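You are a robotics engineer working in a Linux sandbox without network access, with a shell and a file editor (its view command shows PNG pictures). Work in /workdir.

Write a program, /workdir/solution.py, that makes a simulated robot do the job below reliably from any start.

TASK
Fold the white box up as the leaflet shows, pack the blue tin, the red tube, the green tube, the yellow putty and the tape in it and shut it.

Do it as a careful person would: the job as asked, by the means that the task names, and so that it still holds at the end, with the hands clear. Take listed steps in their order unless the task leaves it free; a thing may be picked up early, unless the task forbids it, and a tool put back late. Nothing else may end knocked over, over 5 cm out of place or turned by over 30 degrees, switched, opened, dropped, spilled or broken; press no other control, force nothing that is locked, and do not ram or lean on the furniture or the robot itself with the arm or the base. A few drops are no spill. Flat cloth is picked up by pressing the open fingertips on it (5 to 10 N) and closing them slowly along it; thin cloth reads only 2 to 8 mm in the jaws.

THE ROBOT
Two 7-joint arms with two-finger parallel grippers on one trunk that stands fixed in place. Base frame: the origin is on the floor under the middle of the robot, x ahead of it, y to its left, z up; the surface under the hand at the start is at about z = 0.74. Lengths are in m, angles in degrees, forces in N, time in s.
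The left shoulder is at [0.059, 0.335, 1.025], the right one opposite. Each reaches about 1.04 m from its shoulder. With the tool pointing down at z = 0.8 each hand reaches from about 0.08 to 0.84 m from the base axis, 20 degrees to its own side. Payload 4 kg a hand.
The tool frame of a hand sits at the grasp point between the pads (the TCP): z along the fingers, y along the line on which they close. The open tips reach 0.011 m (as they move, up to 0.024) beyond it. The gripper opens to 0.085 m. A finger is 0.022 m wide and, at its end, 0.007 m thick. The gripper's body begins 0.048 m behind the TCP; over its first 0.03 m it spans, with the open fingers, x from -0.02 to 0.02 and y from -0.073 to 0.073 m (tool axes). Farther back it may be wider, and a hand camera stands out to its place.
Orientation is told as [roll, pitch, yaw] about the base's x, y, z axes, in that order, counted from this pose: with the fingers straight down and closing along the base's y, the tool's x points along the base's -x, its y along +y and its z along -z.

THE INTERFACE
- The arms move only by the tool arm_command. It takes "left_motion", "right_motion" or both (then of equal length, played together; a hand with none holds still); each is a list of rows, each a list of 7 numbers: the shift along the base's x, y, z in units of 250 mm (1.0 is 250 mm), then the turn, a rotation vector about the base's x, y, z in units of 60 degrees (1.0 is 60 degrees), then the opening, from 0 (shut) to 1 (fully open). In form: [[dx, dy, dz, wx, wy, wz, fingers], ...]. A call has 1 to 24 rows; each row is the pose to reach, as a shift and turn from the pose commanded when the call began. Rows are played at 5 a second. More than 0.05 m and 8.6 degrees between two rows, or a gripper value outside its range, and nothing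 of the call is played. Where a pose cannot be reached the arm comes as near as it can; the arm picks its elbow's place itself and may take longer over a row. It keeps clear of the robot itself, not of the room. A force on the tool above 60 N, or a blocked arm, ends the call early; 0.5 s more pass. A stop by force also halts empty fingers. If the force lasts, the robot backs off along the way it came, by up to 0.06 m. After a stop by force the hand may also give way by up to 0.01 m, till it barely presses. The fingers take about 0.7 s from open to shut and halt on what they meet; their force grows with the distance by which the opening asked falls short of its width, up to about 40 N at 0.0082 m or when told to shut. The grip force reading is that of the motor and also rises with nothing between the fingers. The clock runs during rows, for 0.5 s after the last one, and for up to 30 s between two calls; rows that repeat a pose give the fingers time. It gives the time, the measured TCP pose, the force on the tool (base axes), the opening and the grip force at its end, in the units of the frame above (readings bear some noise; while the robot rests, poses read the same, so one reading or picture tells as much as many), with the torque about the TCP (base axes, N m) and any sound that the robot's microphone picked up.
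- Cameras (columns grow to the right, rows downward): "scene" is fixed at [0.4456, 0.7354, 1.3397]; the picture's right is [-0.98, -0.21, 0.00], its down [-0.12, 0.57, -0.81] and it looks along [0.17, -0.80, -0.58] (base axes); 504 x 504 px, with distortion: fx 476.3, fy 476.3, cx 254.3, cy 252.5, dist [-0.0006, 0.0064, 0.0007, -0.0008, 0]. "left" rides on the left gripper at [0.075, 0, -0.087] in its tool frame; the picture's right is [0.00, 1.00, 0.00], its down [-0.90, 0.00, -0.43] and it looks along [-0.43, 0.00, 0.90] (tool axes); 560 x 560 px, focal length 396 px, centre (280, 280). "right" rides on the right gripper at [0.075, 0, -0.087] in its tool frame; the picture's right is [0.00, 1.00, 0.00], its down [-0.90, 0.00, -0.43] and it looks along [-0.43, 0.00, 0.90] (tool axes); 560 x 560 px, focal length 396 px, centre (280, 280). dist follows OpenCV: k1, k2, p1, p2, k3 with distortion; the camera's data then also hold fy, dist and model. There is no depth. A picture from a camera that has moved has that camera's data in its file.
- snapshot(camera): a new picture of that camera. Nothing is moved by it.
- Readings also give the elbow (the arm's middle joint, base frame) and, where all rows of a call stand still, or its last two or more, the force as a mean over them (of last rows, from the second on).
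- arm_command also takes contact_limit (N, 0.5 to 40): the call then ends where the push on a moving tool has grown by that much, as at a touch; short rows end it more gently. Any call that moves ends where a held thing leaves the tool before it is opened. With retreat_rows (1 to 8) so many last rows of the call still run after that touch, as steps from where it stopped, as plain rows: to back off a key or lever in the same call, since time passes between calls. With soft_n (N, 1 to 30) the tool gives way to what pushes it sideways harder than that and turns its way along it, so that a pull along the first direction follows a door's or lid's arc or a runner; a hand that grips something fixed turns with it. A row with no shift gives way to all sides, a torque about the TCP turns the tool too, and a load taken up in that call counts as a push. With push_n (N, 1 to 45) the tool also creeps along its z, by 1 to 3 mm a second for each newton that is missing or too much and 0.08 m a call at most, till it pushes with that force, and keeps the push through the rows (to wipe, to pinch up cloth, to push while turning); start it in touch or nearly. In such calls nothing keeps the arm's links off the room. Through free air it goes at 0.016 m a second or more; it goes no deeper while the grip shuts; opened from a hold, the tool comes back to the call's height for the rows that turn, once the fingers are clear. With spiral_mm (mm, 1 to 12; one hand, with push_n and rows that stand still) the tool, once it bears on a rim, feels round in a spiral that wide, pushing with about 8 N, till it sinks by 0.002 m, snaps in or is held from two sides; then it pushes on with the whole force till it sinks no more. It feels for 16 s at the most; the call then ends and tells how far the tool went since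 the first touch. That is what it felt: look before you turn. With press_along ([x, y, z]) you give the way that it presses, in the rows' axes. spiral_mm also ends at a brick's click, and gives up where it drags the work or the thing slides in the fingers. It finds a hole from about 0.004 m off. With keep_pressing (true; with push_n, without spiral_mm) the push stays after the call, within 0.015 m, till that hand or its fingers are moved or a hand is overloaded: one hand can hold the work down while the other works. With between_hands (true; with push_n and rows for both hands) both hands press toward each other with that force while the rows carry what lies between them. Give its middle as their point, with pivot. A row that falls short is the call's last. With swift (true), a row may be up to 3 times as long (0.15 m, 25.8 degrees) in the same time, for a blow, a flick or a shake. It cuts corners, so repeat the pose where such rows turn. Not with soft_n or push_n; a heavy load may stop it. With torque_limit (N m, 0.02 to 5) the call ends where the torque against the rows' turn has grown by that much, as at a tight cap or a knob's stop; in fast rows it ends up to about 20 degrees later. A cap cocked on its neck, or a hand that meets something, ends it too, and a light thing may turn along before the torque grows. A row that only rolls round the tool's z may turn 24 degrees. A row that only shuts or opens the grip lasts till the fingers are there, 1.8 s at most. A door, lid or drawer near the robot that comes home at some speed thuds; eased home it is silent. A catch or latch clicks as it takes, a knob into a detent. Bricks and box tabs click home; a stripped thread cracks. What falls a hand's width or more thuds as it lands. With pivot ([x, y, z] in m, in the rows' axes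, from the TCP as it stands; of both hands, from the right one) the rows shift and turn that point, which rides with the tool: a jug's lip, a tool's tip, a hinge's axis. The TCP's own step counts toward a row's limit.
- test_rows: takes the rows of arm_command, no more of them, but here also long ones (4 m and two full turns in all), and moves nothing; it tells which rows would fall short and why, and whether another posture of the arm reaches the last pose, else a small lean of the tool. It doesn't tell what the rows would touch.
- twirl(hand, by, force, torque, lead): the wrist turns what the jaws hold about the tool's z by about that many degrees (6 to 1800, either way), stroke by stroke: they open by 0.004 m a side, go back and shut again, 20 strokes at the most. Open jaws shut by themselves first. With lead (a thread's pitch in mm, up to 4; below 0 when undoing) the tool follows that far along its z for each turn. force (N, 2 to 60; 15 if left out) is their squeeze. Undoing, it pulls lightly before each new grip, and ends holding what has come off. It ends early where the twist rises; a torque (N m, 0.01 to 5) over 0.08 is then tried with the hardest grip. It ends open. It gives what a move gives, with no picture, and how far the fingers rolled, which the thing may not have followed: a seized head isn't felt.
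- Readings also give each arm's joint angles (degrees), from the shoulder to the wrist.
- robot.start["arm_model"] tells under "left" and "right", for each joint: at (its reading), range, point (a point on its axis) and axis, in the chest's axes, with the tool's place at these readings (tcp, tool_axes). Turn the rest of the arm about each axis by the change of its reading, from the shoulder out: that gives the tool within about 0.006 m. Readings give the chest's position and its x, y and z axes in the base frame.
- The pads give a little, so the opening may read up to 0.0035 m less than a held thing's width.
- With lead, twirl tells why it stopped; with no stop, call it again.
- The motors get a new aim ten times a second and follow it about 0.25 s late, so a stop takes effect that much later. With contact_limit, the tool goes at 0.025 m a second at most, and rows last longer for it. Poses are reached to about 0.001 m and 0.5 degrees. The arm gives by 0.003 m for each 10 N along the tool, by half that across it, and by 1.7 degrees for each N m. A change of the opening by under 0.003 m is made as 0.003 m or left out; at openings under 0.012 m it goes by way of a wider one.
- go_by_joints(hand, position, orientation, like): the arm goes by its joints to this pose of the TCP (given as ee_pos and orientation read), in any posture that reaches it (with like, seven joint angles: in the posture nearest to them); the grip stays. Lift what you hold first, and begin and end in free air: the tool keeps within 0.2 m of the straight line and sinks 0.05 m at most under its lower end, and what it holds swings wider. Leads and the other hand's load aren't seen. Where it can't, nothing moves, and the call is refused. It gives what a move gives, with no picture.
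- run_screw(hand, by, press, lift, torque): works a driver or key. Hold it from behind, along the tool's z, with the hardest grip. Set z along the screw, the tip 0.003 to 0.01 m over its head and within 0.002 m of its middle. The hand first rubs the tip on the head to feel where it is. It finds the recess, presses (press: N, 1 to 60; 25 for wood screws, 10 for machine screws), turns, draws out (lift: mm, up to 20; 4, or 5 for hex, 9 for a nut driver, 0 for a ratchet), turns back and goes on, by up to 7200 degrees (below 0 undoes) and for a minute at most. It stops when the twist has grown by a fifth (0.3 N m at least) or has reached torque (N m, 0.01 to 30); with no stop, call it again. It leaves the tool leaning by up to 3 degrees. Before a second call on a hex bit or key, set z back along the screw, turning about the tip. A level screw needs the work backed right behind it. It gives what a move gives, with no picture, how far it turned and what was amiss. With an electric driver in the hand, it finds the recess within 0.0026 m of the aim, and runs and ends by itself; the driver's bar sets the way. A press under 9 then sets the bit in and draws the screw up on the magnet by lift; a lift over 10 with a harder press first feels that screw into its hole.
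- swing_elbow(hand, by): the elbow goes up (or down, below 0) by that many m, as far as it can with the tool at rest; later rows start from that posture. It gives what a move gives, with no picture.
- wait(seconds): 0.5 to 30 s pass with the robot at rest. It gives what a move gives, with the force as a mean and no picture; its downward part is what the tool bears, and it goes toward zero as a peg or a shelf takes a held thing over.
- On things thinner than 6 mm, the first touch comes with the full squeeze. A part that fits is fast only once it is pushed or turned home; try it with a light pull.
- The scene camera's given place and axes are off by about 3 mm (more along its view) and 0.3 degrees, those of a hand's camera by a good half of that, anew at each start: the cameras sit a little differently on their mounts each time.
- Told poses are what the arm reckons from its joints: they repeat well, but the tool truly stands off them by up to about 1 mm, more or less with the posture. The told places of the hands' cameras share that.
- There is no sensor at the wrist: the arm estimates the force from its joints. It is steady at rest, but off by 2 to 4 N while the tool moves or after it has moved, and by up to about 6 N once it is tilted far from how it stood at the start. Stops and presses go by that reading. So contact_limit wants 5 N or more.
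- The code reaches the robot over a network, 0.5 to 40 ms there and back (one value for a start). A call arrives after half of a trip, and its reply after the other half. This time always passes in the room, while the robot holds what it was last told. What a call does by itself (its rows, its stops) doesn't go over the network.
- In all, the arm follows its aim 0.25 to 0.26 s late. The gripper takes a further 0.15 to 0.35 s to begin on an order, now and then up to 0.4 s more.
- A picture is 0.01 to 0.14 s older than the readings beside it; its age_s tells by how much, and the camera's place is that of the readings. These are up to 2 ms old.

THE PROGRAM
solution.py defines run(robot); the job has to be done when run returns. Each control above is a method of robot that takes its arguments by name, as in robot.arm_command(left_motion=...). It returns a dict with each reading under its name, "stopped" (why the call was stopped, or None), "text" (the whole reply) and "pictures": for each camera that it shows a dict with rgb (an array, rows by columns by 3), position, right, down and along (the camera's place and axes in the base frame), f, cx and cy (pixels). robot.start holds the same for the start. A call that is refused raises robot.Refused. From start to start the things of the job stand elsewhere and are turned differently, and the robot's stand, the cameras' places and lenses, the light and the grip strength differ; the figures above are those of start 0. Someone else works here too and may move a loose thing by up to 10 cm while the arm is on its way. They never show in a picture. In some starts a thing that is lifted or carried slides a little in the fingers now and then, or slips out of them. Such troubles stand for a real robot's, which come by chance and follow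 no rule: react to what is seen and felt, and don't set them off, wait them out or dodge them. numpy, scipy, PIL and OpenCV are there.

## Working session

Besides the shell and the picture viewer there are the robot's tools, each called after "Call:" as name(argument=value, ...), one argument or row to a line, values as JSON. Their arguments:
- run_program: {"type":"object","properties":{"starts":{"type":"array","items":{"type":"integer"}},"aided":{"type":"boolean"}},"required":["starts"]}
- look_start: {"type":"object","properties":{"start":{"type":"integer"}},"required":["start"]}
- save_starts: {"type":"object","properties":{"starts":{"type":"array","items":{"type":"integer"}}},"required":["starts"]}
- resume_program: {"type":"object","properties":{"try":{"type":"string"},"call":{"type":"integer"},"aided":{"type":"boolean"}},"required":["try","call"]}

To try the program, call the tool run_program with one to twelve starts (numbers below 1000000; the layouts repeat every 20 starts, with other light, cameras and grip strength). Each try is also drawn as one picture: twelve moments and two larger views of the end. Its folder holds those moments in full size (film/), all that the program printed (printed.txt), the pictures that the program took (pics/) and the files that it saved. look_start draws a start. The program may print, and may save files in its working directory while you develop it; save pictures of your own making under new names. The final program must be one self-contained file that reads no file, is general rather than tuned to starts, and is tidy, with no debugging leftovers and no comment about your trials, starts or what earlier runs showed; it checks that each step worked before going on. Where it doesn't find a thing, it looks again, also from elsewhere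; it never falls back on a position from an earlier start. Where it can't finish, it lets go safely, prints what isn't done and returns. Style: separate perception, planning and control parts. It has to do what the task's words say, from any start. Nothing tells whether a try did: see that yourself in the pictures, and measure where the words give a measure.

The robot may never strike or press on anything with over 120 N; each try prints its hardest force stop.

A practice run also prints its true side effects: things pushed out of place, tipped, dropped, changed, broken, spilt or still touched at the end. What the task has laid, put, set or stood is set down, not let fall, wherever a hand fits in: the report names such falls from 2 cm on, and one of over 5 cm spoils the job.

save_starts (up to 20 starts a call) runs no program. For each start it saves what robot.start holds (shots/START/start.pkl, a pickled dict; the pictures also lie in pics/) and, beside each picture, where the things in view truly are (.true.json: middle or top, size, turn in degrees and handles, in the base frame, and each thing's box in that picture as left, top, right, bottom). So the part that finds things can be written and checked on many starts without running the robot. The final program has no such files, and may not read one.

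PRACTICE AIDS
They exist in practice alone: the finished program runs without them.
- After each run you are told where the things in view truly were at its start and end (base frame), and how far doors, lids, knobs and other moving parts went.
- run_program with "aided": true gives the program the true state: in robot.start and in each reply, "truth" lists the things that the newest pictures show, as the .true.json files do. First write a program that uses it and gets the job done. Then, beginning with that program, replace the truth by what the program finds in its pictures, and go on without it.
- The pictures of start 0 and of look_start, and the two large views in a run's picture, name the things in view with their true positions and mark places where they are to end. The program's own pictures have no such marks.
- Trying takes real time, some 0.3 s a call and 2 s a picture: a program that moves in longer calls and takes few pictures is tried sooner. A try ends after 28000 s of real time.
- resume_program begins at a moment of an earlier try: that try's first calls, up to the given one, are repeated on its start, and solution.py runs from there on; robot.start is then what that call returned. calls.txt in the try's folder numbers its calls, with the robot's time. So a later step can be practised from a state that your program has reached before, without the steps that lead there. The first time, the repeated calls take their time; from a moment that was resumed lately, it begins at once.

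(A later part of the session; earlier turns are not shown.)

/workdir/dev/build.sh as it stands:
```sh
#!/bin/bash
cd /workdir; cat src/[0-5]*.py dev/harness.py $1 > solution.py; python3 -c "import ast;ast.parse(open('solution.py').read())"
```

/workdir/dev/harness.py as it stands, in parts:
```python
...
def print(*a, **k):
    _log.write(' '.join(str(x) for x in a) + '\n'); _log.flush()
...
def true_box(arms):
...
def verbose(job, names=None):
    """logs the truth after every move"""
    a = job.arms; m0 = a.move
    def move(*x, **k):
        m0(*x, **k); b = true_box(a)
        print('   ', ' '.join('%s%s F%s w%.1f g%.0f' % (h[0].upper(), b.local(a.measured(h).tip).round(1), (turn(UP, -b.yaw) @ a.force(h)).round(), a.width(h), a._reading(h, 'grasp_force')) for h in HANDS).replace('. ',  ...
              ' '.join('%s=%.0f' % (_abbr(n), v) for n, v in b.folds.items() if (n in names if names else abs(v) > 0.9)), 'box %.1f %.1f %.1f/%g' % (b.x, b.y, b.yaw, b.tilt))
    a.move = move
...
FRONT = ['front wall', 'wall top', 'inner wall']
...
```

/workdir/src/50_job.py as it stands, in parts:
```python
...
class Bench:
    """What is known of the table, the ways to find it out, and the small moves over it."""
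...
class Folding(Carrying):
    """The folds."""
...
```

View /workdir/tmp/m.png

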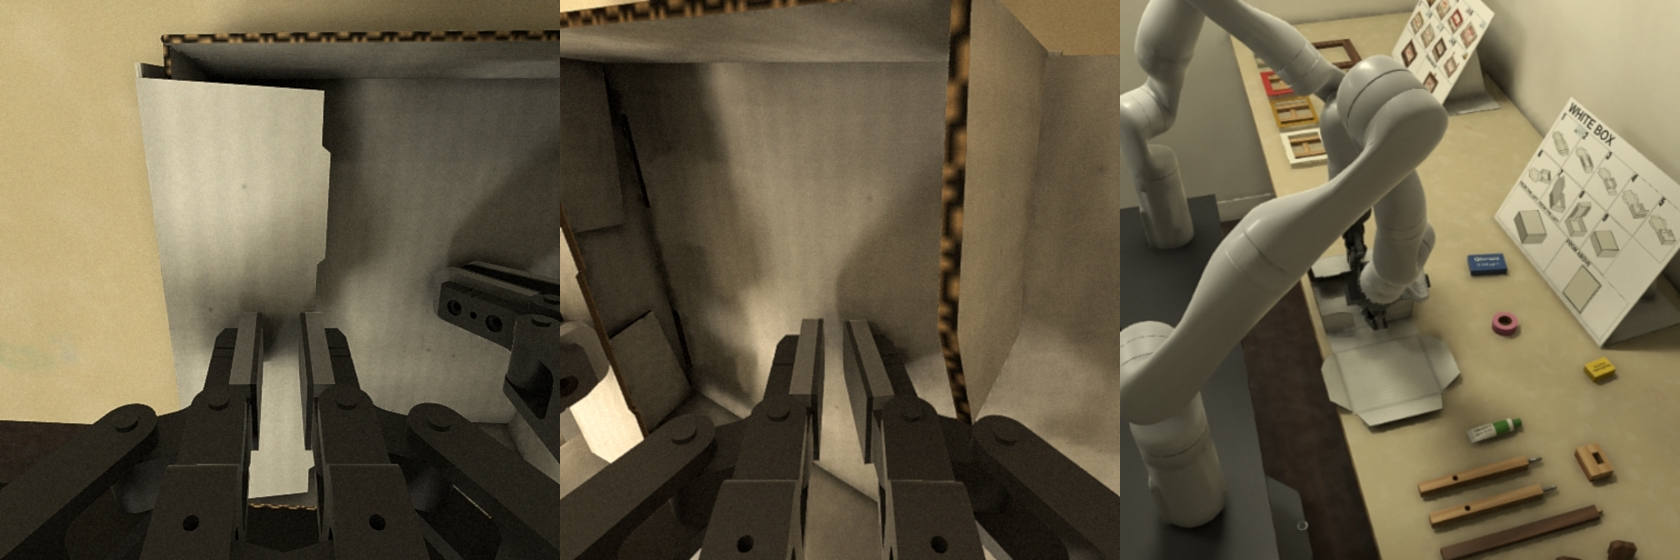

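```bash
cd /workdir && cat > solution.py <<'E'
def run(robot):
    print(robot.start['text'])
    print('stopped', robot.start['stopped'])
E
grep -n "def inner_wall_point" -A14 src/3*.py; grep -n "def pad_at" -A14 src/3*.py; grep -n "def between" -A8 src/*.py
```

```text
68:def inner_wall_point(box, front, bend, depth, u=0.0):
69-    """A point on the inner wall's outer face, with the front wall up and the rest bent over."""
70-    top = np.interp(bend, (20, 45, 95, 155, 180), (2, 10, 18, 20, 50))
71-    box = box.folded({'front wall': front, 'wall top': top, 'inner wall': bend - top})
72-    return box.point(u, -178 + depth, 'inner wall') - box.frame('inner wall')[0] @ UP * CARD / 2
73-
74-
75-def roll_path(box, stations, depth):
76-    """The outer finger rolls the front wall's top over.  Stations: front, bend, lean, opening."""
77-    return [pad_at(box.pose(0, 0, 0, 180, (0, lean), opening), box.way(0, -1),
78-                   inner_wall_point(box, front, bend, depth))
79-            for front, bend, lean, opening in between(stations)]
80-
81-
82-def behind_front(box, front):
62:def pad_at(pose, side, point):
63-    """The pose moved so that the pad's tip of the finger on that side is at the point."""
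64-    across = pose.axes[:, 1] * np.sign(pose.axes[:, 1] @ side)
65-    return pose.at(point - across * pose.opening / 2 + pose.axes[:, 2] * tip_setback(pose.opening))
66-
67-
68-def inner_wall_point(box, front, bend, depth, u=0.0):
69-    """A point on the inner wall's outer face, with the front wall up and the rest bent over."""
70-    top = np.interp(bend, (20, 45, 95, 155, 180), (2, 10, 18, 20, 50))
71-    box = box.folded({'front wall': front, 'wall top': top, 'inner wall': bend - top})
72-    return box.point(u, -178 + depth, 'inner wall') - box.frame('inner wall')[0] @ UP * CARD / 2
73-
74-
75-def roll_path(box, stations, depth):
76-    """The outer finger rolls the front wall's top over.  Stations: front, bend, lean, opening."""
src/30_planning.py:138:def between(stations, size=8.0):
src/30_planning.py-139-    """The rows of a table with rows put in between, so that no value jumps by more than size."""
src/30_planning.py-140-    rows = [np.array(stations[0], float)]
src/30_planning.py-141-    for station in stations[1:]:
src/30_planning.py-142-        count = int(np.ceil(np.abs(station - rows[-1]).max() / size))
src/30_planning.py-143-        rows += list(np.linspace(rows[-1], station, count + 1)[1:])
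src/30_planning.py-144-    return rows
src/30_planning.py-145-
src/30_planning.py-146-
```

Call:
resume_program(
  try="072_start346",
  call=299,
  aided=true,
)

```text
start 346: the program ran to its end; ended at 569 s after 0 calls; force stops 1, the hardest at 62 N; side effects: kit box is still touched; kit box inner is still touched; picture: runs/074_start346/film.png
truly, at the start (base frame, m): white box middle [0.415, 0.098, 0.741], turned -170.0 degrees; blue tin middle [0.665, 0.039, 0.749], turned -12.0 degrees; white box inside top [0.415, 0.097, 0.742], turned -170.0 degrees; red tube middle [0.377, 0.305, 0.748], turned -10.0 degrees; green tube middle [0.412, -0.294, 0.748], turned 7.0 degrees; yellow putty middle [0.747, -0.279, 0.748], turned -171.0 degrees; tape middle [0.633, -0.128, 0.749], turned -149.0 degrees; white box left front ear middle [0.501, 0.217, 0.741], turned to -0.0 degrees (shut 90.0, open 0.0); white box left side middle [0.519, 0.117, 0.741], turned to -0.0 degrees (shut 90.0, open 0.0); white box front wall middle [0.398, 0.197, 0.741], turned to -0.0 degrees (shut 90.0, open 0.0); white box wall top middle [0.393, 0.223, 0.741], turned to -0.0 degrees (shut 90.0, open 0.0); white box inner wall middle [0.388, 0.25, 0.741], turned to -0.0 degrees (shut 90.0, open 0.0); white box left back ear middle [0.536, 0.019, 0.741], turned to 0.0 degrees (shut 90.0, open 0.0); white box lid flap middle [0.465, -0.184, 0.741], turned to 0.0 degrees (shut 90.0, open 0.0); white box back wall middle [0.433, 0.0, 0.741], turned to -0.0 degrees (shut 90.0, open 0.0); white box right front ear middle [0.294, 0.18, 0.741], turned to -0.0 degrees (shut 90.0, open 0.0)
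truly, at the end (base frame, m): white box middle [0.395, 0.021, 0.741], turned -180.0 degrees; blue tin middle [0.665, 0.039, 0.749], turned -12.0 degrees; white box inside top [0.395, 0.019, 0.742], turned -180.0 degrees; red tube middle [0.377, 0.305, 0.748], turned -10.0 degrees; green tube middle [0.527, -0.343, 0.748], turned 0.0 degrees; yellow putty middle [0.747, -0.279, 0.748], turned -171.0 degrees; tape middle [0.633, -0.128, 0.749], turned -149.0 degrees; white box inner wall middle [0.395, 0.069, 0.792], turned to 75.5 degrees (shut 90.0, open 0.0); white box wall top middle [0.395, 0.094, 0.793], turned to 21.0 degrees (shut 90.0, open 0.0); white box front wall middle [0.395, 0.096, 0.766], turned to 91.1 degrees (shut 90.0, open 0.0); white box back wall middle [0.396, -0.079, 0.741], turned to 0.1 degrees (shut 90.0, open 0.0); white box left back ear middle [0.454, -0.055, 0.769], turned to 82.3 degrees (shut 90.0, open 0.0); white box right back ear middle [0.338, -0.055, 0.769], turned to 84.0 degrees (shut 90.0, open 0.0); white box left front ear middle [0.451, 0.091, 0.769], turned to 95.8 degrees (shut 90.0, open 0.0); white box right front ear middle [0.339, 0.09, 0.769], turned to 96.0 degrees (shut 90.0, open 0.0); white box left side middle [0.48, 0.021, 0.765], turned to 82.2 degrees (shut 90.0, open 0.0)
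truly, parts that move: white box left front ear turns from 90 (shut) to 0 (open) degrees: -0 at the start, -14.2 to 140.9 on the way, 95.8 at the end; white box left side turns from 90 (shut) to 0 (open) degrees: -0 at the start, -0 to 142.7 on the way, 82.2 at the end; white box front wall turns from 90 (shut) to 0 (open) degrees: -0 at the start, -1.8 to 93.4 on the way, 91.1 at the end; white box wall top turns from 90 (shut) to 0 (open) degrees: -0 at the start, -3.1 to 22 on the way, 21 at the end; white box inner wall turns from 90 (shut) to 0 (open) degrees: -0 at the start, -0 to 75.5 on the way, 75.5 at the end; white box left back ear turns from 90 (shut) to 0 (open) degrees: 0 at the start, -14.1 to 139.6 on the way, 82.3 at the end; white box lid flap turns from 90 (shut) to 0 (open) degrees: 0 at the start, 0 to 54.6 on the way, 16.8 at the end; white box back wall turns from 90 (shut) to 0 (open) degrees: -0 at the start, -1.8 to 1.7 on the way, 0.1 at the end
clock: 568.7
left_ee_pos: [0.397, 0.0637, 0.8164]
left_orientation: [-3.3, 0.4, -179.5]
left_contact_force: [-0.2, 1.1, 2.9]
left_torque: [0.01, 0.01, -0.27]
left_width: 0.0
left_grasp_force: 34.3
left_joint angles: [55.2, 36.0, 22.1, 106.6, -14.9, 42.0, -26.0]
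left_elbow: [0.2071, 0.1291, 1.3639]
right_ee_pos: [0.3973, -0.023, 0.7642]
right_orientation: [-33.8, -4.1, -177.9]
right_contact_force: [-1.5, -1.7, 7.5]
right_torque: [-0.33, -0.16, 0.06]
right_width: 0.0
right_grasp_force: 30.3
right_joint angles: [4.1, 48.2, -23.1, 118.0, -60.8, 18.8, 40.3]
right_elbow: [0.3721, -0.3139, 1.3071]
left joints allow a turn about the tool's z of: [270.0, -190.0]
chest position: [-0.0002, 0.0001, 1.0248]
chest axes: [[1.0, 0.0, 0.0002], [0.0, 1.0, 0.0], [-0.0002, 0.0, 1.0]]
stops so far: 1, the hardest at 62 N
stopped in row 3 (left hand): the force on the tool passed its limit at 62 N (the readings are from after the stop); the commanded pose is now the measured one
stopped stopped in row 3 (left hand): the force on the tool passed its limit at 62 N (the readings are from after the stop); the commanded pose is now the measured one
```

```bash
cd /workdir && cat dev/harness.py; cat dev/e0.py; cat tmp/seat.py; cat dev/sum.py; python3 tmp/seat.py '070*' | cut -c1-260; dev/build.sh dev/e0.py; cat dev/e0.py
```

```text
# ---------------- dev harness
import time as _time
from scipy.spatial import cKDTree
from scipy.optimize import least_squares as _lsq
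np.set_printoptions(precision=1, suppress=True, linewidth=200)
_log = open('log.txt', 'w')
def print(*a, **k):
    _log.write(' '.join(str(x) for x in a) + '\n'); _log.flush()
TRUTH = {}
def _boxpts(x0, x1, y0, y1, s0, s1, d=8):
    g = np.array(np.meshgrid(*[np.linspace(a, b, int(np.ceil((b - a) / d)) + 1) for a, b in ((x0, x1), (y0, y1), (s0, s1))])).reshape(3, -1).T
    on = np.isin(g[:, 0], (x0, x1)) | np.isin(g[:, 1], (y0, y1)) | np.isin(g[:, 2], (s0, s1))
    return g[on]
def _cyl(r, s0, s1): return np.array([(r * np.cos(a), r * np.sin(a), s) for a in np.linspace(0, 6.28, 32) for s in np.arange(s0, s1, 10.)])
_BODY = np.vstack([_cyl(40, 72, 160), _cyl(46, 160, 385), _boxpts(40, 97, -25, 25, 98, 128), _boxpts(-65, 0, -30, 30, 110, 160), _boxpts(0, 85, -45, 45, 166, 215)])
def full_hand(p):
    w = p.opening; sb = tip_setback(w); pts = [_BODY]
    for s, y, x in [(6 + sb, 11.5 + w / 2, 11), (20 + sb, 11.5 + w / 2, 11), (36 + sb, 14 + w / 2, 11), (50 + sb / 2, 33 + w * .45, 14), (62, 41 + w * .37, 20), (75, 49 + w * .28, 20), (88, 56 + w * .2, 20), (100, 63 + w * .1, 20), (112, 60, 20)]:
        pts.append(np.array([(a * x, b * y, s) for a in (-1, 0, 1) for b in (-1, 1, -.8, .8)]))
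    P = np.vstack(pts) * [1, 1, -1]
    return P @ p.axes.T + p.tip
def hand_gap(a, b): return cKDTree(full_hand(a)).query(full_hand(b))[0].min()
_play0 = Arms._play
def dense_fingers(p):
    f = finger_points(p); a = f.reshape(-1, 2, 2, 3)
    return np.vstack([(a[:, 0] * t + a[:, 1] * (1 - t)).reshape(-1, 3) for t in np.linspace(0, 1, 7)]) + p.tip
def descent_check(self, rows):
    if 'white box' not in TRUTH or STEP[0] in ('pack', ''): return
    for h in rows[0]:
        a = self.aim[h]; n = 0
        while n < len(rows) and np.hypot(*(rows[n][h].tip - a.tip)[:2]) < 0.5 and rows[n][h].z <= (rows[n - 1][h].z if n else a.z) + 1e-6: n += 1
        if not n or a.z < 70 or a.z - rows[n - 1][h].z < 25: continue
        e = rows[n - 1][h]; b = true_box(self); F = np.vstack([dense_fingers(e.raised(z)) for z in np.arange(e.z, a.z, 8)]); T = cKDTree(F); best = (99, '')
        for name in PANELS:
            P = panel_points(b, [name], 3.0) if b.outline(name)[:, 2].max() > F[:, 2].min() + 0.5 else np.zeros((0, 3))
            P = P[P[:, 2] > F[:, 2].min() + 0.5]
            if len(P): best = min(best, (T.query(P)[0].min(), name + ('~' if name in b.stale else '')))
        if best[0] < 6.5: print('   ~~ descent %s %s %.1f from %s' % (h[0], b.local(e.tip).round(), *best))
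def _play(self, rows, **options):
    if OPT.get('descents', 1): descent_check(self, rows)
    gaps = [hand_gap(*[r.get(h, self.aim[h]) for h in HANDS]) for r in rows]
    if min(gaps) < 11: print('   ~~ hand gap %.0f at row %d/%d' % (min(gaps), np.argmin(gaps), len(rows)), {h: np.array(p) for h, p in rows[int(np.argmin(gaps))].items()})
    try: return _play0(self, rows, **options)
    finally:
        extra = [l for l in self.reply['text'].split('\n') if not l.startswith(('clock', 'left_', 'right_', 'chest', 'left joints allow', 'right joints allow', 'truth')) and not re.fullmatch(r'stops so far: \d+, the hardest at \d+ N', l) and 'changed by as much' not in l]
        if extra: print('   !!', ' / '.join(extra)[:400])
Arms._play = _play
CALLS = [0]; JLOG = []
import pickle as _pickle
def note(r):
    for t in r.get('truth', []) or []: TRUTH[t['name']] = dict(t, stamp=CALLS[0])
def _tname(n, flip):
    a, b = ('right', 'left') if flip > 0 else ('left', 'right')
    n = n.replace('near', a).replace('far', b).replace(' wing', ' lid wing')
    return 'white box ' + {'flap': 'lid flap'}.get(n, n)
def true_box(arms):
    f = arms.flip; t = TRUTH['white box']
    folds = {n: TRUTH[_tname(n, f[1])]['now'] for n in PANELS if _tname(n, f[1]) in TRUTH}
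    c = np.array(t['centre']) * f * 1000
    yaw = t['yaw'] if f[1] > 0 else 180 - t['yaw']
    b = Box(c[0], c[1], yaw % 360, folds)
    stale = {n for n in folds if TRUTH[_tname(n, f[1])].get('stamp', 0) < CALLS[0] - 5}
    if t['tilt'] < 1:
        def res(q):
            bb = Box(*q, folds); out = [q[0] - c[0], q[1] - c[1], 0.3 * wrapped(q[2] - yaw)]
            for n in folds:
                tt = TRUTH[_tname(n, f[1])]; P = PANELS[n]
                if n in stale or (P.parent != 'base' and P.parent in stale): continue
                d = np.array(tt['pivot']) * f * 1000 - UP * TABLE_Z - bb.point(*P.hinge, P.parent)
                if 'ear' in n or 'wing' in n:
                    ax = np.array(tt['axis']) * f; d = d - ax * (d @ ax)
                out += list(d[:2])
            return out
        b = Box(*_lsq(res, [b.x, b.y, b.yaw], loss='soft_l1').x, folds)
    b.tilt = t['tilt']; b.stale = stale
    return b
def snap(arms, cam):
    arms.robot.snapshot(camera=cam if cam == 'scene' else arms.real(cam))
def _abbr(n): return {'front wall': 'FRONT', 'back wall': 'BACK', 'wall top': 'TOP', 'inner wall': 'INNER'}.get(n) or (''.join(w[0] for w in n.split()).upper() if ' ' in n else n.upper())
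def show(arms, tag=''):
    b = true_box(arms)
    print('%-14s' % tag, ' '.join('%s%s F%s' % (h[0].upper(), b.local(arms.measured(h).tip).round(), (turn(UP, -b.yaw) @ arms.force(h)).round()) for h in HANDS).replace('. ', ' ').replace('.]', ']').replace('  ', ' ').replace('  ', ' '),
          ' '.join('%s=%.0f' % (_abbr(n), a) for n, a in b.folds.items() if abs(a) > 0.9), 'box %.1f %.1f %.1f/%g' % (b.x, b.y, b.yaw, b.tilt), 't=%.0f' % arms.reply['clock'])
    return b
def panel_points(box, names=None, d=5.0):
    out = []
    for n in names or PANELS:
        o = np.array(PANELS[n].outline, np.float32); lo, hi = o.min(0), o.max(0)
        g = [(x, y) for x in np.linspace(lo[0], hi[0], int((hi[0] - lo[0]) / d) + 2) for y in np.linspace(lo[1], hi[1], int((hi[1] - lo[1]) / d) + 2) if cv2.pointPolygonTest(o, (float(x), float(y)), True) > -0.1]
        R, s = box.frame(n); out.append(np.array(g) @ R[:, :2].T + s)
    return np.vstack(out)
def body_gap(pose, box, names=None):
    P = full_hand(pose); P = P[(pose.tip - P) @ pose.axes[:, 2] > 42]
    return cKDTree(panel_points(box, names)).query(P)[0].min()

class Spy:
    """counts calls, notes truth"""
    def __init__(s, robot): s._r = robot; s.start = robot.start; s.Refused = robot.Refused; note(robot.start); s.npic = 0
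    def __getattr__(s, n):
        f = getattr(s._r, n)
        def g(**k):
            if CALLS[0] > OPT.get('cap', 2500): raise Stop
            r = f(**k); CALLS[0] += 1; note(r)
            if n == 'snapshot': s.npic += 1
            elif 'left_joint angles' in r:
                JLOG.append((CALLS[0], n, STEP[0], r['clock'], r['left_joint angles'], r['right_joint angles'], r['left_ee_pos'], r['right_ee_pos'], r['left_orientation'], r['right_orientation']))
                if len(JLOG) % 10 == 0: _pickle.dump(JLOG, open('jlog.pkl', 'wb'))
            return r
        return g
LOOKS = []; STATES = {}; STEP = ['']; OPT = dict(fix=False, stop=None, verbose=False)
def true_thing(arms, n):
    t = TRUTH[n]; c = np.array(t['centre']) * arms.flip * 1000
    return Thing(n, c[0], c[1], t.get('yaw', 0) * arms.flip[1], c[2] - TABLE_Z)
_view0 = Eyes.view
def _view(self, hand):
    v = _view0(self, hand); v.call = self.arms.robot.npic - 1; return v
Eyes.view = _view
def record(job, kind, views, **k):
    LOOKS.append(dict(kind=kind, step=STEP[0], calls=[v.call for v in views], cameras=[v.camera for v in views], flip=job.arms.flip, table=dict(job.eyes.table), mounts=dict(job.eyes.mounts), truth=copy.deepcopy(TRUTH), **k))
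    _pickle.dump(LOOKS, open('looks.pkl', 'wb'))
def bx(b): return (b.x, b.y, b.yaw, dict(b.folds))
def fmt_folds(b, t, want=()): return ' '.join('%s%s%.0f%s' % (_abbr(n), '~' if n in t.stale else '=', a, '(%.0f)' % b.folds[n] if abs(b.folds[n] - a) > 5 else '') for n, a in t.folds.items() if n in want or abs(b.folds[n] - a) > 8)
_look0 = Bench.look
def _look(self, *a, **k):
    before = self.box; err = None; v0 = self.views_of_box; n = [0]
    def vb(*x, **k): self.views = v0(*x, **k); n[0] += 1; return self.views
    self.views_of_box = vb; self.views = None
    try: out = _look0(self, *a, **k)
    except Trouble as e: err = e
    finally: del self.views_of_box
    if n[0] != 1: print('  LOOKED', n[0], 'times')
    if not n[0]: raise err
    want = a[0] if a and a[0] else {}
    short = {_abbr(m): round(self.box.folds[m]) for m in want if abs(self.box.folds[m] - want[m]) > 0.1}
    if short: print('  SHORT', short)
    if not TRUTH:
        if err: raise err
        print('  look', np.array(bx(self.box)[:3]), 't=%.0f' % self.arms.reply['clock']); record(self, 'box', self.views, want=want, before=bx(before), found=bx(self.box)); return out
    t = true_box(self.arms); b = self.box; d = np.array([b.x - t.x, b.y - t.y, wrapped(b.yaw - t.yaw)])
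    record(self, 'box', self.views, want=want, before=bx(before), found=bx(b), true=bx(t))
    bad = err or np.abs(d).max() > 3
    print('  look%s true %.0f %.0f %.1f/%g err' % (' BAD %s' % err if bad else '', t.x - self.edge, t.y, t.yaw, t.tilt), d, fmt_folds(b, t, want), 't=%.0f' % self.arms.reply['clock'])
    if bad and OPT['fix']: self.box = Box(t.x, t.y, t.yaw, b.folds)
    elif err: raise err
    return None if err else out
Bench.look = _look
def thing_err(job, th):
    if not th: return 'None'
    if th.name not in TRUTH: return '%.0f %.0f %.0f' % th[1:4]
    t = true_thing(job.arms, th.name)
    return '%.0f %.0f %.0f z%.0f err %.1f %.1f %.0f' % (t.x, t.y, t.yaw, t.z, th.x - t.x, th.y - t.y, 0 if th.name == 'tape' else wrapped(th.yaw - t.yaw, 360 if 'tube' in th.name else 180))
def where(job, name):
    t = TRUTH[name]; th = true_thing(job.arms, name); p = job.box.local([th.x, th.y, th.z])
    return '%s u%.0f v%.0f z%.0f y%.0f t%s%s' % (name.split()[0], *p, wrapped(th.yaw - job.box.yaw + 180), t.get('tilt'), ' STALE' if t['stamp'] < CALLS[0] - 3 else '')
_close0 = Carrying.look_closely
def _close(self, hand, pose, name):
    n = self.arms.robot.npic; _close0(self, hand, pose, name)
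    if self.arms.robot.npic == n + 1: print('    close', hand, name, thing_err(self, self.things[name]))
Carrying.look_closely = _close
_round0 = Bench.views_round
def _round(self, x, y):
    views = _round0(self, x, y); record(self, 'round', views, name=NAME[0], box=bx(self.box)); return views
Bench.views_round = _round; NAME = [None]
_exam0 = Bench.examine
def _exam(self, name):
    n = self.arms.robot.npic; NAME[0] = name
    try: _exam0(self, name)
    finally: NAME[0] = None
    th = self.things[name]; tilt = np.degrees(np.arccos(min(abs(th.axes[2, 2]), 1)))
    if name in TRUTH: print('    EXAM', where(self, name), '| err', (th.placed(UP * th.kind.height / 2) - true_thing(self.arms, name)[1:3].__add__((true_thing(self.arms, name).z,))).round(), 't%.0f' % tilt, 'p%d' % (self.arms.robot.npic - n))
    else: print('    EXAM', name, np.array(th[1:]), 'p%d' % (self.arms.robot.npic - n))
Bench.examine = _exam
_rake0 = Carrying.rake
def _rake(self, name):
    p = plan_rake(self.things[name], self.relief_round(name))
    if p: print('    RAKE', p[0][0].upper(), self.box.local(p[1].tip).round(), '>', self.box.local(p[2].tip)[:2].round(), 'call', CALLS[0])
    return _rake0(self, name)
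Carrying.rake = _rake
_afresh0 = Bench.start_afresh
def _afresh(self, folds=None):
    import sys
    e = sys.exc_info()[1]
    if e and not getattr(e, 'told', 0) and str(e) != 'drop': print('  MISHAP', str(e)[:90], 'call', CALLS[0], self.box.local(self.arms.aim[self.arms.carrying].tip).round() if self.arms.carrying else '')
    _afresh0(self, folds)
Bench.start_afresh = _afresh
_survey0 = Bench.survey
def _survey(self):
    _survey0(self); b = self.box
    if TRUTH: t = true_box(self.arms); print('  survey flip', self.arms.flip[1], 'box', np.array(bx(t)[:3]), 'err', np.array([b.x - t.x, b.y - t.y, wrapped(b.yaw - t.yaw)]), 'edge %.1f' % self.edge)
    print('   ', ' | '.join(n[:1] + ' ' + thing_err(self, th) for n, th in self.things.items()))
Bench.survey = _survey
def save_state(job):
    STATES[CALLS[0]] = dict(flip=job.arms.flip, aim={h: tuple(p) for h, p in job.arms.aim.items()}, table=job.eyes.table, mounts=job.eyes.mounts, box=job.box and bx(job.box), edge=job.edge,
                            ground=None if job.ground is None else np.packbits(job.ground), things={n: t and tuple(t) for n, t in job.things.items()}, truth=copy.deepcopy(TRUTH))
    _pickle.dump(STATES, open('states.pkl', 'wb'))
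def restore(robot, st):
    job = Job(Spy(robot)); a = job.arms; a.flip = st['flip']; a.aim = {h: Pose(*p) for h, p in st['aim'].items()}
    job.eyes.table, job.eyes.mounts, job.box, job.edge = st['table'], st['mounts'], Box(*st['box']), st['edge']
    job.eyes.edge = job.edge
    job.ground = np.unpackbits(st['ground']).reshape(MAP_SIZE[::-1].astype(int)); job.things = {n: Thing(*t) for n, t in st['things'].items()}
    for n, t in st['truth'].items(): TRUTH.setdefault(n, t)
    return job
class Stop(BaseException): pass
def _wrap(cls, n, state=True):
    f = getattr(cls, n)
    def g(self, *a, **k):
        if n == OPT['stop']: raise Stop
        if state: print('==', n, *[x for x in a if isinstance(x, str)], 'call', CALLS[0]); STEP[0] = n; save_state(self)
        try: return f(self, *a, **k)
        except Trouble as e:
            if not getattr(e, 'told', 0) and str(e) != 'drop': e.told = 1; print('  TROUBLE in', n, ':', str(e)[:300], 'call', CALLS[0], '' if n == 'pack' else {h: np.array(p) for h, p in self.arms.aim.items()}); snap(self.arms, 'scene')
            raise
    setattr(cls, n, g)
for _n in 'loosen_wing loosen_far_side loosen_flap loosen_inner_wall fold_sides fold_ears roll_front tuck_front shift_tray fold_back fold_lid_flaps pack check_packing shut_lid'.split(): _wrap(Job, _n)
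for _n in 'survey slide_to_edge clear_zone let_go'.split(): _wrap(Job, _n, False)
_pick0 = Carrying.pick
def _pick(self, c):
    print('    carry', c.thing.name, c.hand, 'turn', round(c.start.yaw - c.thing.yaw) % 360, 'lean', np.array(c.start[4:6]) if c.thing.flat else np.array([99, -c.end.lean_x]), 'gap', c.gap, 'to', np.array(c.goal[1:4]), 'call', CALLS[0], '' if c.goal.z else 'park'); _pick0(self, c); print('    width %.1f g%.0f' % (self.arms.width(c.hand), self.arms._reading(c.hand, 'grasp_force')))
Carrying.pick = _pick
_run0 = run
def run(robot):
    t0 = _time.time()
    try: _run0(Spy(robot))
    except Stop: pass
    _pickle.dump(JLOG, open('jlog.pkl', 'wb'))
    print('== end call', CALLS[0], 'real %.0f cpu %.0f' % (_time.time() - t0, _time.process_time()))
def verbose(job, names=None):
    """logs the truth after every move"""
    a = job.arms; m0 = a.move
    def move(*x, **k):
        m0(*x, **k); b = true_box(a)
        print('   ', ' '.join('%s%s F%s w%.1f g%.0f' % (h[0].upper(), b.local(a.measured(h).tip).round(1), (turn(UP, -b.yaw) @ a.force(h)).round(), a.width(h), a._reading(h, 'grasp_force')) for h in HANDS).replace('. ', ' ').replace('.]', ']').replace('  ', ' ').replace('  ', ' '),
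              ' '.join('%s=%.0f' % (_abbr(n), v) for n, v in b.folds.items() if (n in names if names else abs(v) > 0.9)), 'box %.1f %.1f %.1f/%g' % (b.x, b.y, b.yaw, b.tilt))
    a.move = move
def rest_of(job, first):
    st = job.stages(); k = next(i for i, s in enumerate(st) if first in s.title)
    try:
        for s in st[k:]: job.attempt(s)
    except Trouble as e: print('STOPPED', s.title, e)
    except Stop: pass
    print('== end call', CALLS[0])
FRONT = ['front wall', 'wall top', 'inner wall']
def joints(job, hand='right'):
    m0 = job.arms.move
    def mv(*a, **k):
        try: m0(*a, **k)
        finally:
            if hand in k: print('      j', np.array(job.arms._reading(hand, 'joint angles')).round(), job.arms._reading(hand, 'elbow') * 1000, job.arms.reply['clock'])
    job.arms.move = mv

import glob,re,pickle,sys
for d in sorted(sum([glob.glob('runs/%s*'%p) for p in sys.argv[1:]],[])):
    try: t=open(d+'/log.txt').read()
    except: continue
    m=re.search(r'== tuck_front call (\d+)\n(.*?)== (\w+) call (\d+)',t,re.S)
    if not m: continue
    try: J=pickle.load(open(d+'/jlog.pkl','rb'))
    except: continue
    J=[j for j in J if j[2]=='tuck_front']
    flip='flip -1' in t
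    hand=6 if flip else 7
    low=[j for j in J if j[hand][2]<0.74+0.024+0.062 and j[hand][2]>0.74+0.024+0.04]
    desc=re.search(r'descent r (.*)',m.group(2))
    look=(re.findall(r'look true (.*?) err (\[.*?\])',t[:m.start()]) or [''])[-1]
    print(d[5:],'M' if flip else ' ','low',len(low),[round((j[hand][2]-0.74)*1000-22.5,1) for j in low][:7],'click' in m.group(2),desc and desc.group(1)[:22],look)
"""compact logs of the last run_program call (or of run N)"""
import sys, glob, re
runs = sorted(glob.glob('/workdir/runs/*')); n = sys.argv[1] if len(sys.argv) > 1 else runs[-1].split('/')[-1][:3]
for d in runs:
    if not d.split('/')[-1].startswith(n): continue
    print('########', d.split('/')[-1]); out = ''
    for l in open(d + '/log.txt'):
        l = l.rstrip()
        m = re.match(r'== (.*?) ?call (\d+)(.*)', l)
        if m:
            name = m.group(1).replace('loosen_', 'l_').replace('fold_', '').replace('pack ', '').split()[0]
            out += ('\n' if name in ('sides', 'back', 'blue', 'check_packing') else ' ') + '[%s %s%s]' % (name, m.group(2), m.group(3)); continue
        m = re.match(r'  look true (\S+) (\S+) (\S+) err \[(.*?)\] (.*?) ?t=\d+', l)
        if m:
            e = max(abs(float(x)) for x in m.group(4).split()); step = out[out.rfind('['):]
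            folds = m.group(5) if any(k in step for k in ('ears', 'back', 'flaps', 'shut', 'tuck')) else ' '.join(x for x in m.group(5).split() if '(' in x and not re.match(r'[NF][FB]E[=~]-?\d\(-6', x))
            out += ' ' + ('(%s,%s,%s)' % m.group(1, 2, 3) if 'l_wing' in step or 'shift' in step or 'shut' in step or not m.group(3).endswith('/0') else '.') + (' e[%s]' % ' '.join(m.group(4).split()) if e > 2.3 else '') + (' ' + folds if folds else ''); continue
        if re.match(r'  look \[', l): out += ' .'; continue
        m = re.match(r'    close (\w+) (\w+)( \w+)? (-?\d+ -?\d+ -?\d+)( z\d+ err (\S+) (\S+) (\S+))? ?(.*)', l)
        if m:
            e = max(abs(float(m.group(6))), abs(float(m.group(7))), abs(float(m.group(8))) / 2) if m.group(5) else 0
            out += ' c' + (m.group(5) if e > 2.5 else '') + (m.group(9).replace('views ', 'x')); continue
        m = re.match(r'    carry (\w+)( \w+)? (left|right) turn (\d+) lean \[(.*?)\] gap (\d+) to \[(.*?)\] call (\d+)', l)
        if m:
            lean = [round(float(x)) for x in m.group(5).split()]
            out += ' %s%s' % (m.group(1)[0], m.group(3)[0].upper()) + (str(lean) if any(lean) else '') + ('g' + m.group(6) if m.group(6) != '12' else ''); continue
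        if l.startswith('    width') or re.match(r'    b ', l): continue
        if 'held thing left' in l and 'TROUBLE' not in l: out += ' !left' + (' CLICK' if 'click' in l else ''); continue
        if l.strip().startswith('!! heard'): out += ' ' + l.strip()[10:].upper().replace(', ', '+'); continue
        if l.startswith('  survey'): out += l.strip(); continue
        out += '\n  ' + re.sub(r' +', ' ', l.strip()).replace('array', '').replace(' (the readings are from after the stop)', '').replace('; the commanded pose is now the measured one', '')[:260] + '\n'
    print(re.sub(r'\n+', '\n', out.strip()))
    p = open(d + '/printed.txt').read().strip()
    if p: print(p[-600:])
070_start200   low 4 [54.0, 54.0, 54.0, 52.5] True [ 55. -68.  38.] 0.6 f ('101 13 180.7/0', '[-0.8  0.1  0.2]')
070_start201   low 4 [54.7, 54.6, 54.6, 52.7] True [ 56. -69.  38.] 0.3 f ('98 24 181.0/0', '[-2.6 -0.6  0.7]')
070_start203   low 4 [55.2, 55.3, 55.3, 52.8] True [ 57. -70.  38.] 0.5 f ('104 14 180.8/0', '[-2.6  0.1  0.5]')
070_start204   low 4 [54.1, 53.9, 53.9, 52.5] True [ 55. -69.  38.] 0.5 f ('101 24 180.3/0', '[-0.3 -1.4 -0. ]')
070_start205   low 4 [55.2, 53.8, 53.6, 52.7] True [ 55. -69.  38.] 0.3 f ('101 22 179.7/0', '[-2.7  0.   0.8]')
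070_start206   low 5 [55.0, 54.0, 54.1, 53.0, 52.6] True [ 54. -69.  38.] 0.5 f ('99 20 180.3/0', '[-2.1  0.1  0.4]')
070_start208   low 4 [55.2, 53.7, 53.7, 52.5] True [ 57. -69.  38.] 0.4 f ('98 18 180.8/0', '[-2.3  0.1  0.6]')
070_start211   low 4 [52.9, 52.1, 52.1, 52.1] True [ 55. -70.  38.] 0.5 f ('98 9 181.0/0', '[-1.8 -0.   0.3]')
070_start212   low 4 [54.3, 54.1, 54.1, 52.4] True [ 55. -69.  38.] 0.5 f ('101 2 180.5/0', '[-1.4  1.3  0.5]')
070_start213   low 4 [53.3, 53.2, 53.2, 51.9] True [ 55. -68.  38.] 0.1 f ('98 23 181.6/0', '[-1.5 -0.1  0.4]')
070_start217   low 4 [54.5, 54.5, 54.4, 52.9] True [ 56. -69.  38.] 0.3 f ('98 25 180.7/0', '[-2.6  0.6  0.4]')
070_start218   low 4 [53.9, 53.8, 53.8, 52.5] True [ 57. -69.  38.] 0.3 f ('102 23 180.8/0', '[-2.4  1.5  0.7]')
```

```bash
cd /workdir && cat > dev/e5.py <<'E'
_seat0 = Folding.seat_tabs
def _seat(self):
    a = self.arms; m0 = a.move
    verbose(self, FRONT)
    try: _seat0(self)
    finally: a.move = m0
Folding.seat_tabs = _seat
_look1 = Bench.look
def _look2(self, *a, **k):
    out = _look1(self, *a, **k)
    t = true_box(self.arms)
    if t.folds.get('inner wall', 0) > 40: print('  WALL', ' '.join('%.1f' % t.folds[n] for n in FRONT))
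    return out
Bench.look = _look2
E
dev/build.sh dev/e5.py
```

```text
(no output)
```

Call:
run_program(
  starts=[344,351,353,358],
  aided=true,
)

```text
start 344: the program ran to its end; ended at 1209 s after 655 calls; force stops 0; side effects: none; picture: runs/075_start344/film.png
truly, at the start (base frame, m): white box middle [0.531, 0.071, 0.741], turned 169.0 degrees; blue tin middle [0.753, 0.139, 0.749], turned -157.0 degrees; white box inside top [0.531, 0.07, 0.742], turned 169.0 degrees; red tube middle [0.448, 0.313, 0.748], turned 6.0 degrees; green tube middle [0.562, -0.258, 0.748], turned -32.0 degrees; yellow putty middle [0.765, 0.005, 0.748], turned -6.0 degrees; tape middle [0.663, -0.24, 0.749], turned -50.0 degrees; white box lid flap middle [0.475, -0.21, 0.741], turned to -0.0 degrees (shut 90.0, open 0.0); white box right front ear middle [0.448, 0.192, 0.741], turned to -0.0 degrees (shut 90.0, open 0.0); white box inner wall middle [0.561, 0.222, 0.741], turned to -0.0 degrees (shut 90.0, open 0.0); white box lid middle [0.493, -0.12, 0.741], turned to -0.0 degrees (shut 90.0, open 0.0); white box wall top middle [0.556, 0.196, 0.741], turned to -0.0 degrees (shut 90.0, open 0.0); white box front wall middle [0.551, 0.169, 0.741], turned to -0.0 degrees (shut 90.0, open 0.0); white box left lid wing middle [0.587, -0.142, 0.741], turned to 0.0 degrees (shut 90.0, open 0.0); white box right lid wing middle [0.398, -0.105, 0.741], turned to 0.0 degrees (shut 90.0, open 0.0); white box right side middle [0.428, 0.092, 0.741], turned to -0.0 degrees (shut 90.0, open 0.0)
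truly, at the end (base frame, m): white box middle [0.461, 0.086, 0.741], turned -179.0 degrees; white box inside top [0.461, 0.085, 0.742], turned -179.0 degrees; white box wall top middle [0.46, 0.159, 0.79], turned to 83.9 degrees (shut 90.0, open 0.0); white box lid middle [0.461, 0.08, 0.79], turned to 92.2 degrees (shut 90.0, open 0.0); white box lid flap middle [0.46, 0.152, 0.771], turned to 87.4 degrees (shut 90.0, open 0.0); white box inner wall middle [0.46, 0.156, 0.766], turned to 95.3 degrees (shut 90.0, open 0.0); white box front wall middle [0.46, 0.162, 0.766], turned to 89.4 degrees (shut 90.0, open 0.0); white box back wall middle [0.462, 0.01, 0.766], turned to 87.4 degrees (shut 90.0, open 0.0); white box left back ear middle [0.517, 0.014, 0.766], turned to 89.4 degrees (shut 90.0, open 0.0); white box left front ear middle [0.512, 0.16, 0.766], turned to 89.6 degrees (shut 90.0, open 0.0); white box left lid wing middle [0.539, 0.084, 0.772], turned to 87.8 degrees (shut 90.0, open 0.0); white box right lid wing middle [0.383, 0.082, 0.771], turned to 87.7 degrees (shut 90.0, open 0.0); white box left side middle [0.543, 0.087, 0.766], turned to 89.5 degrees (shut 90.0, open 0.0); white box right side middle [0.38, 0.085, 0.766], turned to 89.1 degrees (shut 90.0, open 0.0)
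truly, parts that move: white box lid flap turns from 90 (shut) to 0 (open) degrees: -0 at the start, -0 to 104.9 on the way, 87.4 at the end; white box right front ear turns from 90 (shut) to 0 (open) degrees: -0 at the start, -14.5 to 144.2 on the way, 89.6 at the end; white box inner wall turns from 90 (shut) to 0 (open) degrees: -0 at the start, -0 to 124.1 on the way, 95.3 at the end; white box lid turns from 90 (shut) to 0 (open) degrees: -0 at the start, -1.3 to 92.2 on the way, 92.2 at the end; white box wall top turns from 90 (shut) to 0 (open) degrees: -0 at the start, -3.1 to 88.3 on the way, 83.9 at the end; white box front wall turns from 90 (shut) to 0 (open) degrees: -0 at the start, -1.7 to 90.7 on the way, 89.4 at the end; white box left lid wing turns from 90 (shut) to 0 (open) degrees: 0 at the start, 0 to 143.5 on the way, 87.8 at the end; white box right lid wing turns from 90 (shut) to 0 (open) degrees: 0 at the start, 0 to 146.6 on the way, 87.7 at the end

start 351: the program ran to its end; ended at 1176 s after 613 calls; force stops 0; side effects: none; picture: runs/075_start351/film.png
truly, at the start (base frame, m): white box middle [0.557, -0.008, 0.741], turned 179.0 degrees; blue tin middle [0.444, 0.359, 0.749], turned 71.0 degrees; white box inside top [0.557, -0.009, 0.742], turned 179.0 degrees; red tube middle [0.549, 0.207, 0.748], turned -21.0 degrees; green tube middle [0.531, -0.379, 0.748], turned -6.0 degrees; yellow putty middle [0.736, -0.324, 0.748], turned 80.0 degrees; tape middle [0.725, -0.13, 0.749], turned -3.0 degrees; white box right lid wing middle [0.456, -0.204, 0.741], turned to 0.0 degrees (shut 90.0, open 0.0); white box right front ear middle [0.454, 0.096, 0.741], turned to -0.0 degrees (shut 90.0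, open 0.0); white box lid flap middle [0.55, -0.295, 0.741], turned to 0.0 degrees (shut 90.0, open 0.0); white box lid middle [0.552, -0.203, 0.741], turned to 0.0 degrees (shut 90.0, open 0.0); white box wall top middle [0.56, 0.119, 0.741], turned to -0.0 degrees (shut 90.0, open 0.0); white box front wall middle [0.559, 0.092, 0.741], turned to -0.0 degrees (shut 90.0, open 0.0); white box inner wall middle [0.561, 0.146, 0.741], turned to -0.0 degrees (shut 90.0, open 0.0); white box right side middle [0.451, -0.006, 0.741], turned to -0.0 degrees (shut 90.0, open 0.0); white box right back ear middle [0.449, -0.105, 0.741], turned to 0.0 degrees (shut 90.0, open 0.0)
truly, at the end (base frame, m): white box middle [0.463, 0.087, 0.741], turned -178.0 degrees; white box inside top [0.463, 0.086, 0.742], turned -178.0 degrees; white box wall top middle [0.46, 0.16, 0.79], turned to 86.7 degrees (shut 90.0, open 0.0); white box lid middle [0.463, 0.081, 0.788], turned to 93.6 degrees (shut 90.0, open 0.0); white box lid flap middle [0.461, 0.153, 0.767], turned to 86.2 degrees (shut 90.0, open 0.0); white box inner wall middle [0.461, 0.157, 0.766], turned to 92.4 degrees (shut 90.0, open 0.0); white box front wall middle [0.46, 0.163, 0.766], turned to 89.4 degrees (shut 90.0, open 0.0); white box back wall middle [0.466, 0.011, 0.766], turned to 87.6 degrees (shut 90.0, open 0.0); white box left back ear middle [0.52, 0.016, 0.765], turned to 89.5 degrees (shut 90.0, open 0.0); white box left front ear middle [0.512, 0.162, 0.765], turned to 89.6 degrees (shut 90.0, open 0.0); white box left lid wing middle [0.541, 0.086, 0.769], turned to 88.0 degrees (shut 90.0, open 0.0); white box left side middle [0.544, 0.09, 0.766], turned to 90.5 degrees (shut 90.0, open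 0.0); white box right lid wing middle [0.386, 0.081, 0.769], turned to 88.8 degrees (shut 90.0, open 0.0); white box right side middle [0.381, 0.084, 0.766], turned to 89.3 degrees (shut 90.0, open 0.0); frame thumb nut middle [0.548, 0.43, 0.746], turned -90.0 degrees; frame thumb nut middle [0.602, 0.43, 0.746], turned -90.0 degrees
truly, parts that move: white box right lid wing turns from 90 (shut) to 0 (open) degrees: 0 at the start, 0 to 149.3 on the way, 88.8 at the end; white box right front ear turns from 90 (shut) to 0 (open) degrees: -0 at the start, -17.5 to 144.2 on the way, 89.6 at the end; white box lid flap turns from 90 (shut) to 0 (open) degrees: 0 at the start, 0 to 109.1 on the way, 86.2 at the end; white box lid turns from 90 (shut) to 0 (open) degrees: 0 at the start, -0.8 to 93.6 on the way, 93.6 at the end; white box wall top turns from 90 (shut) to 0 (open) degrees: -0 at the start, -3.2 to 91.1 on the way, 86.7 at the end; white box front wall turns from 90 (shut) to 0 (open) degrees: -0 at the start, -1.8 to 90.7 on the way, 89.4 at the end; white box inner wall turns from 90 (shut) to 0 (open) degrees: -0 at the start, -0 to 123.3 on the way, 92.4 at the end; white box right side turns from 90 (shut) to 0 (open) degrees: -0 at the start, -0 to 143.5 on the way, 89.3 at the end

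start 353: the program ran to its end; ended at 1308 s after 699 calls; force stops 0; side effects: none; picture: runs/075_start353/film.png
truly, at the start (base frame, m): white box middle [0.551, 0.04, 0.741], turned -177.0 degrees; blue tin middle [0.665, 0.322, 0.749], turned -44.0 degrees; white box inside top [0.551, 0.039, 0.742], turned -177.0 degrees; red tube middle [0.53, 0.265, 0.748], turned -1.0 degrees; green tube middle [0.475, -0.318, 0.748], turned -4.0 degrees; yellow putty middle [0.702, -0.338, 0.748], turned -33.0 degrees; tape middle [0.599, -0.453, 0.749], turned 1.0 degrees; white box lid flap middle [0.567, -0.246, 0.741], turned to 0.0 degrees (shut 90.0, open 0.0); white box right front ear middle [0.441, 0.136, 0.741], turned to -0.0 degrees (shut 90.0, open 0.0); white box right side middle [0.446, 0.034, 0.741], turned to -0.0 degrees (shut 90.0, open 0.0); white box right lid wing middle [0.466, -0.164, 0.741], turned to 0.0 degrees (shut 90.0, open 0.0); white box front wall middle [0.546, 0.14, 0.741], turned to -0.0 degrees (shut 90.0, open 0.0); white box lid middle [0.562, -0.155, 0.741], turned to 0.0 degrees (shut 90.0, open 0.0); white box wall top middle [0.544, 0.167, 0.741], turned to -0.0 degrees (shut 90.0, open 0.0); white box inner wall middle [0.543, 0.194, 0.741], turned to -0.0 degrees (shut 90.0, open 0.0); white box right back ear middle [0.451, -0.065, 0.741], turned to 0.0 degrees (shut 90.0, open 0.0)
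truly, at the end (base frame, m): white box middle [0.51, 0.085, 0.741], turned -178.0 degrees; white box inside top [0.51, 0.084, 0.742], turned -178.0 degrees; white box wall top middle [0.507, 0.158, 0.79], turned to 84.0 degrees (shut 90.0, open 0.0); white box lid middle [0.51, 0.08, 0.79], turned to 91.8 degrees (shut 90.0, open 0.0); white box lid flap middle [0.507, 0.151, 0.77], turned to 87.9 degrees (shut 90.0, open 0.0); white box inner wall middle [0.507, 0.155, 0.766], turned to 95.1 degrees (shut 90.0, open 0.0); white box front wall middle [0.507, 0.161, 0.766], turned to 89.4 degrees (shut 90.0, open 0.0); white box back wall middle [0.513, 0.009, 0.766], turned to 87.9 degrees (shut 90.0, open 0.0); white box left back ear middle [0.567, 0.015, 0.766], turned to 89.4 degrees (shut 90.0, open 0.0); white box left front ear middle [0.559, 0.16, 0.766], turned to 89.6 degrees (shut 90.0, open 0.0); white box left lid wing middle [0.588, 0.086, 0.771], turned to 87.7 degrees (shut 90.0, open 0.0); white box left side middle [0.591, 0.089, 0.766], turned to 89.1 degrees (shut 90.0, open 0.0); white box right lid wing middle [0.432, 0.08, 0.771], turned to 87.7 degrees (shut 90.0, open 0.0); white box right side middle [0.428, 0.082, 0.766], turned to 89.1 degrees (shut 90.0, open 0.0); frame thumb nut middle [0.598, 0.43, 0.746], turned -90.0 degrees; frame thumb nut middle [0.652, 0.43, 0.746], turned -90.0 degrees
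truly, parts that move: white box lid flap turns from 90 (shut) to 0 (open) degrees: 0 at the start, 0 to 109.1 on the way, 87.9 at the end; white box right front ear turns from 90 (shut) to 0 (open) degrees: -0 at the start, -13.7 to 144.2 on the way, 89.6 at the end; white box right side turns from 90 (shut) to 0 (open) degrees: -0 at the start, -0 to 142.3 on the way, 89.1 at the end; white box right lid wing turns from 90 (shut) to 0 (open) degrees: 0 at the start, 0 to 146.9 on the way, 87.7 at the end; white box front wall turns from 90 (shut) to 0 (open) degrees: -0 at the start, -2.3 to 90.7 on the way, 89.4 at the end; white box lid turns from 90 (shut) to 0 (open) degrees: 0 at the start, -1.3 to 91.8 on the way, 91.8 at the end; white box wall top turns from 90 (shut) to 0 (open) degrees: -0 at the start, -3.8 to 86.1 on the way, 84 at the end; white box inner wall turns from 90 (shut) to 0 (open) degrees: -0 at the start, -0 to 123.7 on the way, 95.1 at the end

start 358: the program ran to its end; ended at 1265 s after 698 calls; force stops 0; side effects: none; picture: runs/075_start358/film.png
truly, at the start (base frame, m): white box middle [0.58, 0.115, 0.741], turned 166.0 degrees; blue tin middle [0.678, 0.314, 0.749], turned 13.0 degrees; white box inside top [0.579, 0.113, 0.742], turned 166.0 degrees; red tube middle [0.561, 0.33, 0.748], turned -36.0 degrees; green tube middle [0.515, -0.257, 0.748], turned 25.0 degrees; yellow putty middle [0.643, -0.217, 0.748], turned -23.0 degrees; tape middle [0.742, -0.082, 0.749], turned -68.0 degrees; white box lid flap middle [0.511, -0.164, 0.741], turned to 0.0 degrees (shut 90.0, open 0.0); white box right lid wing middle [0.439, -0.055, 0.741], turned to 0.0 degrees (shut 90.0, open 0.0); white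 box lid middle [0.533, -0.075, 0.741], turned to 0.0 degrees (shut 90.0, open 0.0); white box right side middle [0.477, 0.14, 0.741], turned to -0.0 degrees (shut 90.0, open 0.0); white box right front ear middle [0.502, 0.239, 0.741], turned to -0.0 degrees (shut 90.0, open 0.0); white box right back ear middle [0.454, 0.044, 0.741], turned to 0.0 degrees (shut 90.0, open 0.0); white box left lid wing middle [0.625, -0.101, 0.741], turned to 0.0 degrees (shut 90.0, open 0.0); white box back wall middle [0.556, 0.018, 0.741], turned to -0.0 degrees (shut 90.0, open 0.0); white box front wall middle [0.603, 0.212, 0.741], turned to -0.0 degrees (shut 90.0, open 0.0)
truly, at the end (base frame, m): white box middle [0.514, 0.09, 0.741], turned -177.0 degrees; white box inside top [0.514, 0.088, 0.742], turned -177.0 degrees; white box wall top middle [0.509, 0.163, 0.79], turned to 85.2 degrees (shut 90.0, open 0.0); white box lid middle [0.514, 0.083, 0.79], turned to 92.5 degrees (shut 90.0, open 0.0); white box lid flap middle [0.51, 0.155, 0.77], turned to 87.2 degrees (shut 90.0, open 0.0); white box back wall middle [0.518, 0.013, 0.766], turned to 87.4 degrees (shut 90.0, open 0.0); white box inner wall middle [0.509, 0.159, 0.766], turned to 93.9 degrees (shut 90.0, open 0.0); white box front wall middle [0.509, 0.166, 0.766], turned to 89.4 degrees (shut 90.0, open 0.0); white box left back ear middle [0.572, 0.02, 0.765], turned to 89.4 degrees (shut 90.0, open 0.0); white box left front ear middle [0.561, 0.166, 0.765], turned to 89.6 degrees (shut 90.0, open 0.0); white box left lid wing middle [0.592, 0.091, 0.771], turned to 87.9 degrees (shut 90.0, open 0.0); white box left side middle [0.595, 0.095, 0.766], turned to 89.9 degrees (shut 90.0, open 0.0);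 white box right lid wing middle [0.436, 0.082, 0.771], turned to 88.3 degrees (shut 90.0, open 0.0); white box right side middle [0.432, 0.085, 0.766], turned to 89.2 degrees (shut 90.0, open 0.0); frame thumb nut middle [0.598, 0.48, 0.746], turned -90.0 degrees; frame thumb nut middle [0.652, 0.48, 0.746], turned -90.0 degrees
truly, parts that move: white box lid flap turns from 90 (shut) to 0 (open) degrees: 0 at the start, 0 to 107.8 on the way, 87.2 at the end; white box right lid wing turns from 90 (shut) to 0 (open) degrees: 0 at the start, 0 to 148 on the way, 88.3 at the end; white box lid turns from 90 (shut) to 0 (open) degrees: 0 at the start, -0.9 to 92.5 on the way, 92.5 at the end; white box right side turns from 90 (shut) to 0 (open) degrees: -0 at the start, -0 to 142 on the way, 89.2 at the end; white box right front ear turns from 90 (shut) to 0 (open) degrees: -0 at the start, -12.8 to 145.6 on the way, 89.6 at the end; white box right back ear turns from 90 (shut) to 0 (open) degrees: 0 at the start, -12.8 to 153.4 on the way, 89.4 at the end; white box left lid wing turns from 90 (shut) to 0 (open) degrees: 0 at the start, 0 to 146 on the way, 87.9 at the end; white box back wall turns from 90 (shut) to 0 (open) degrees: -0 at the start, -1.7 to 90.5 on the way, 87.4 at the end
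```

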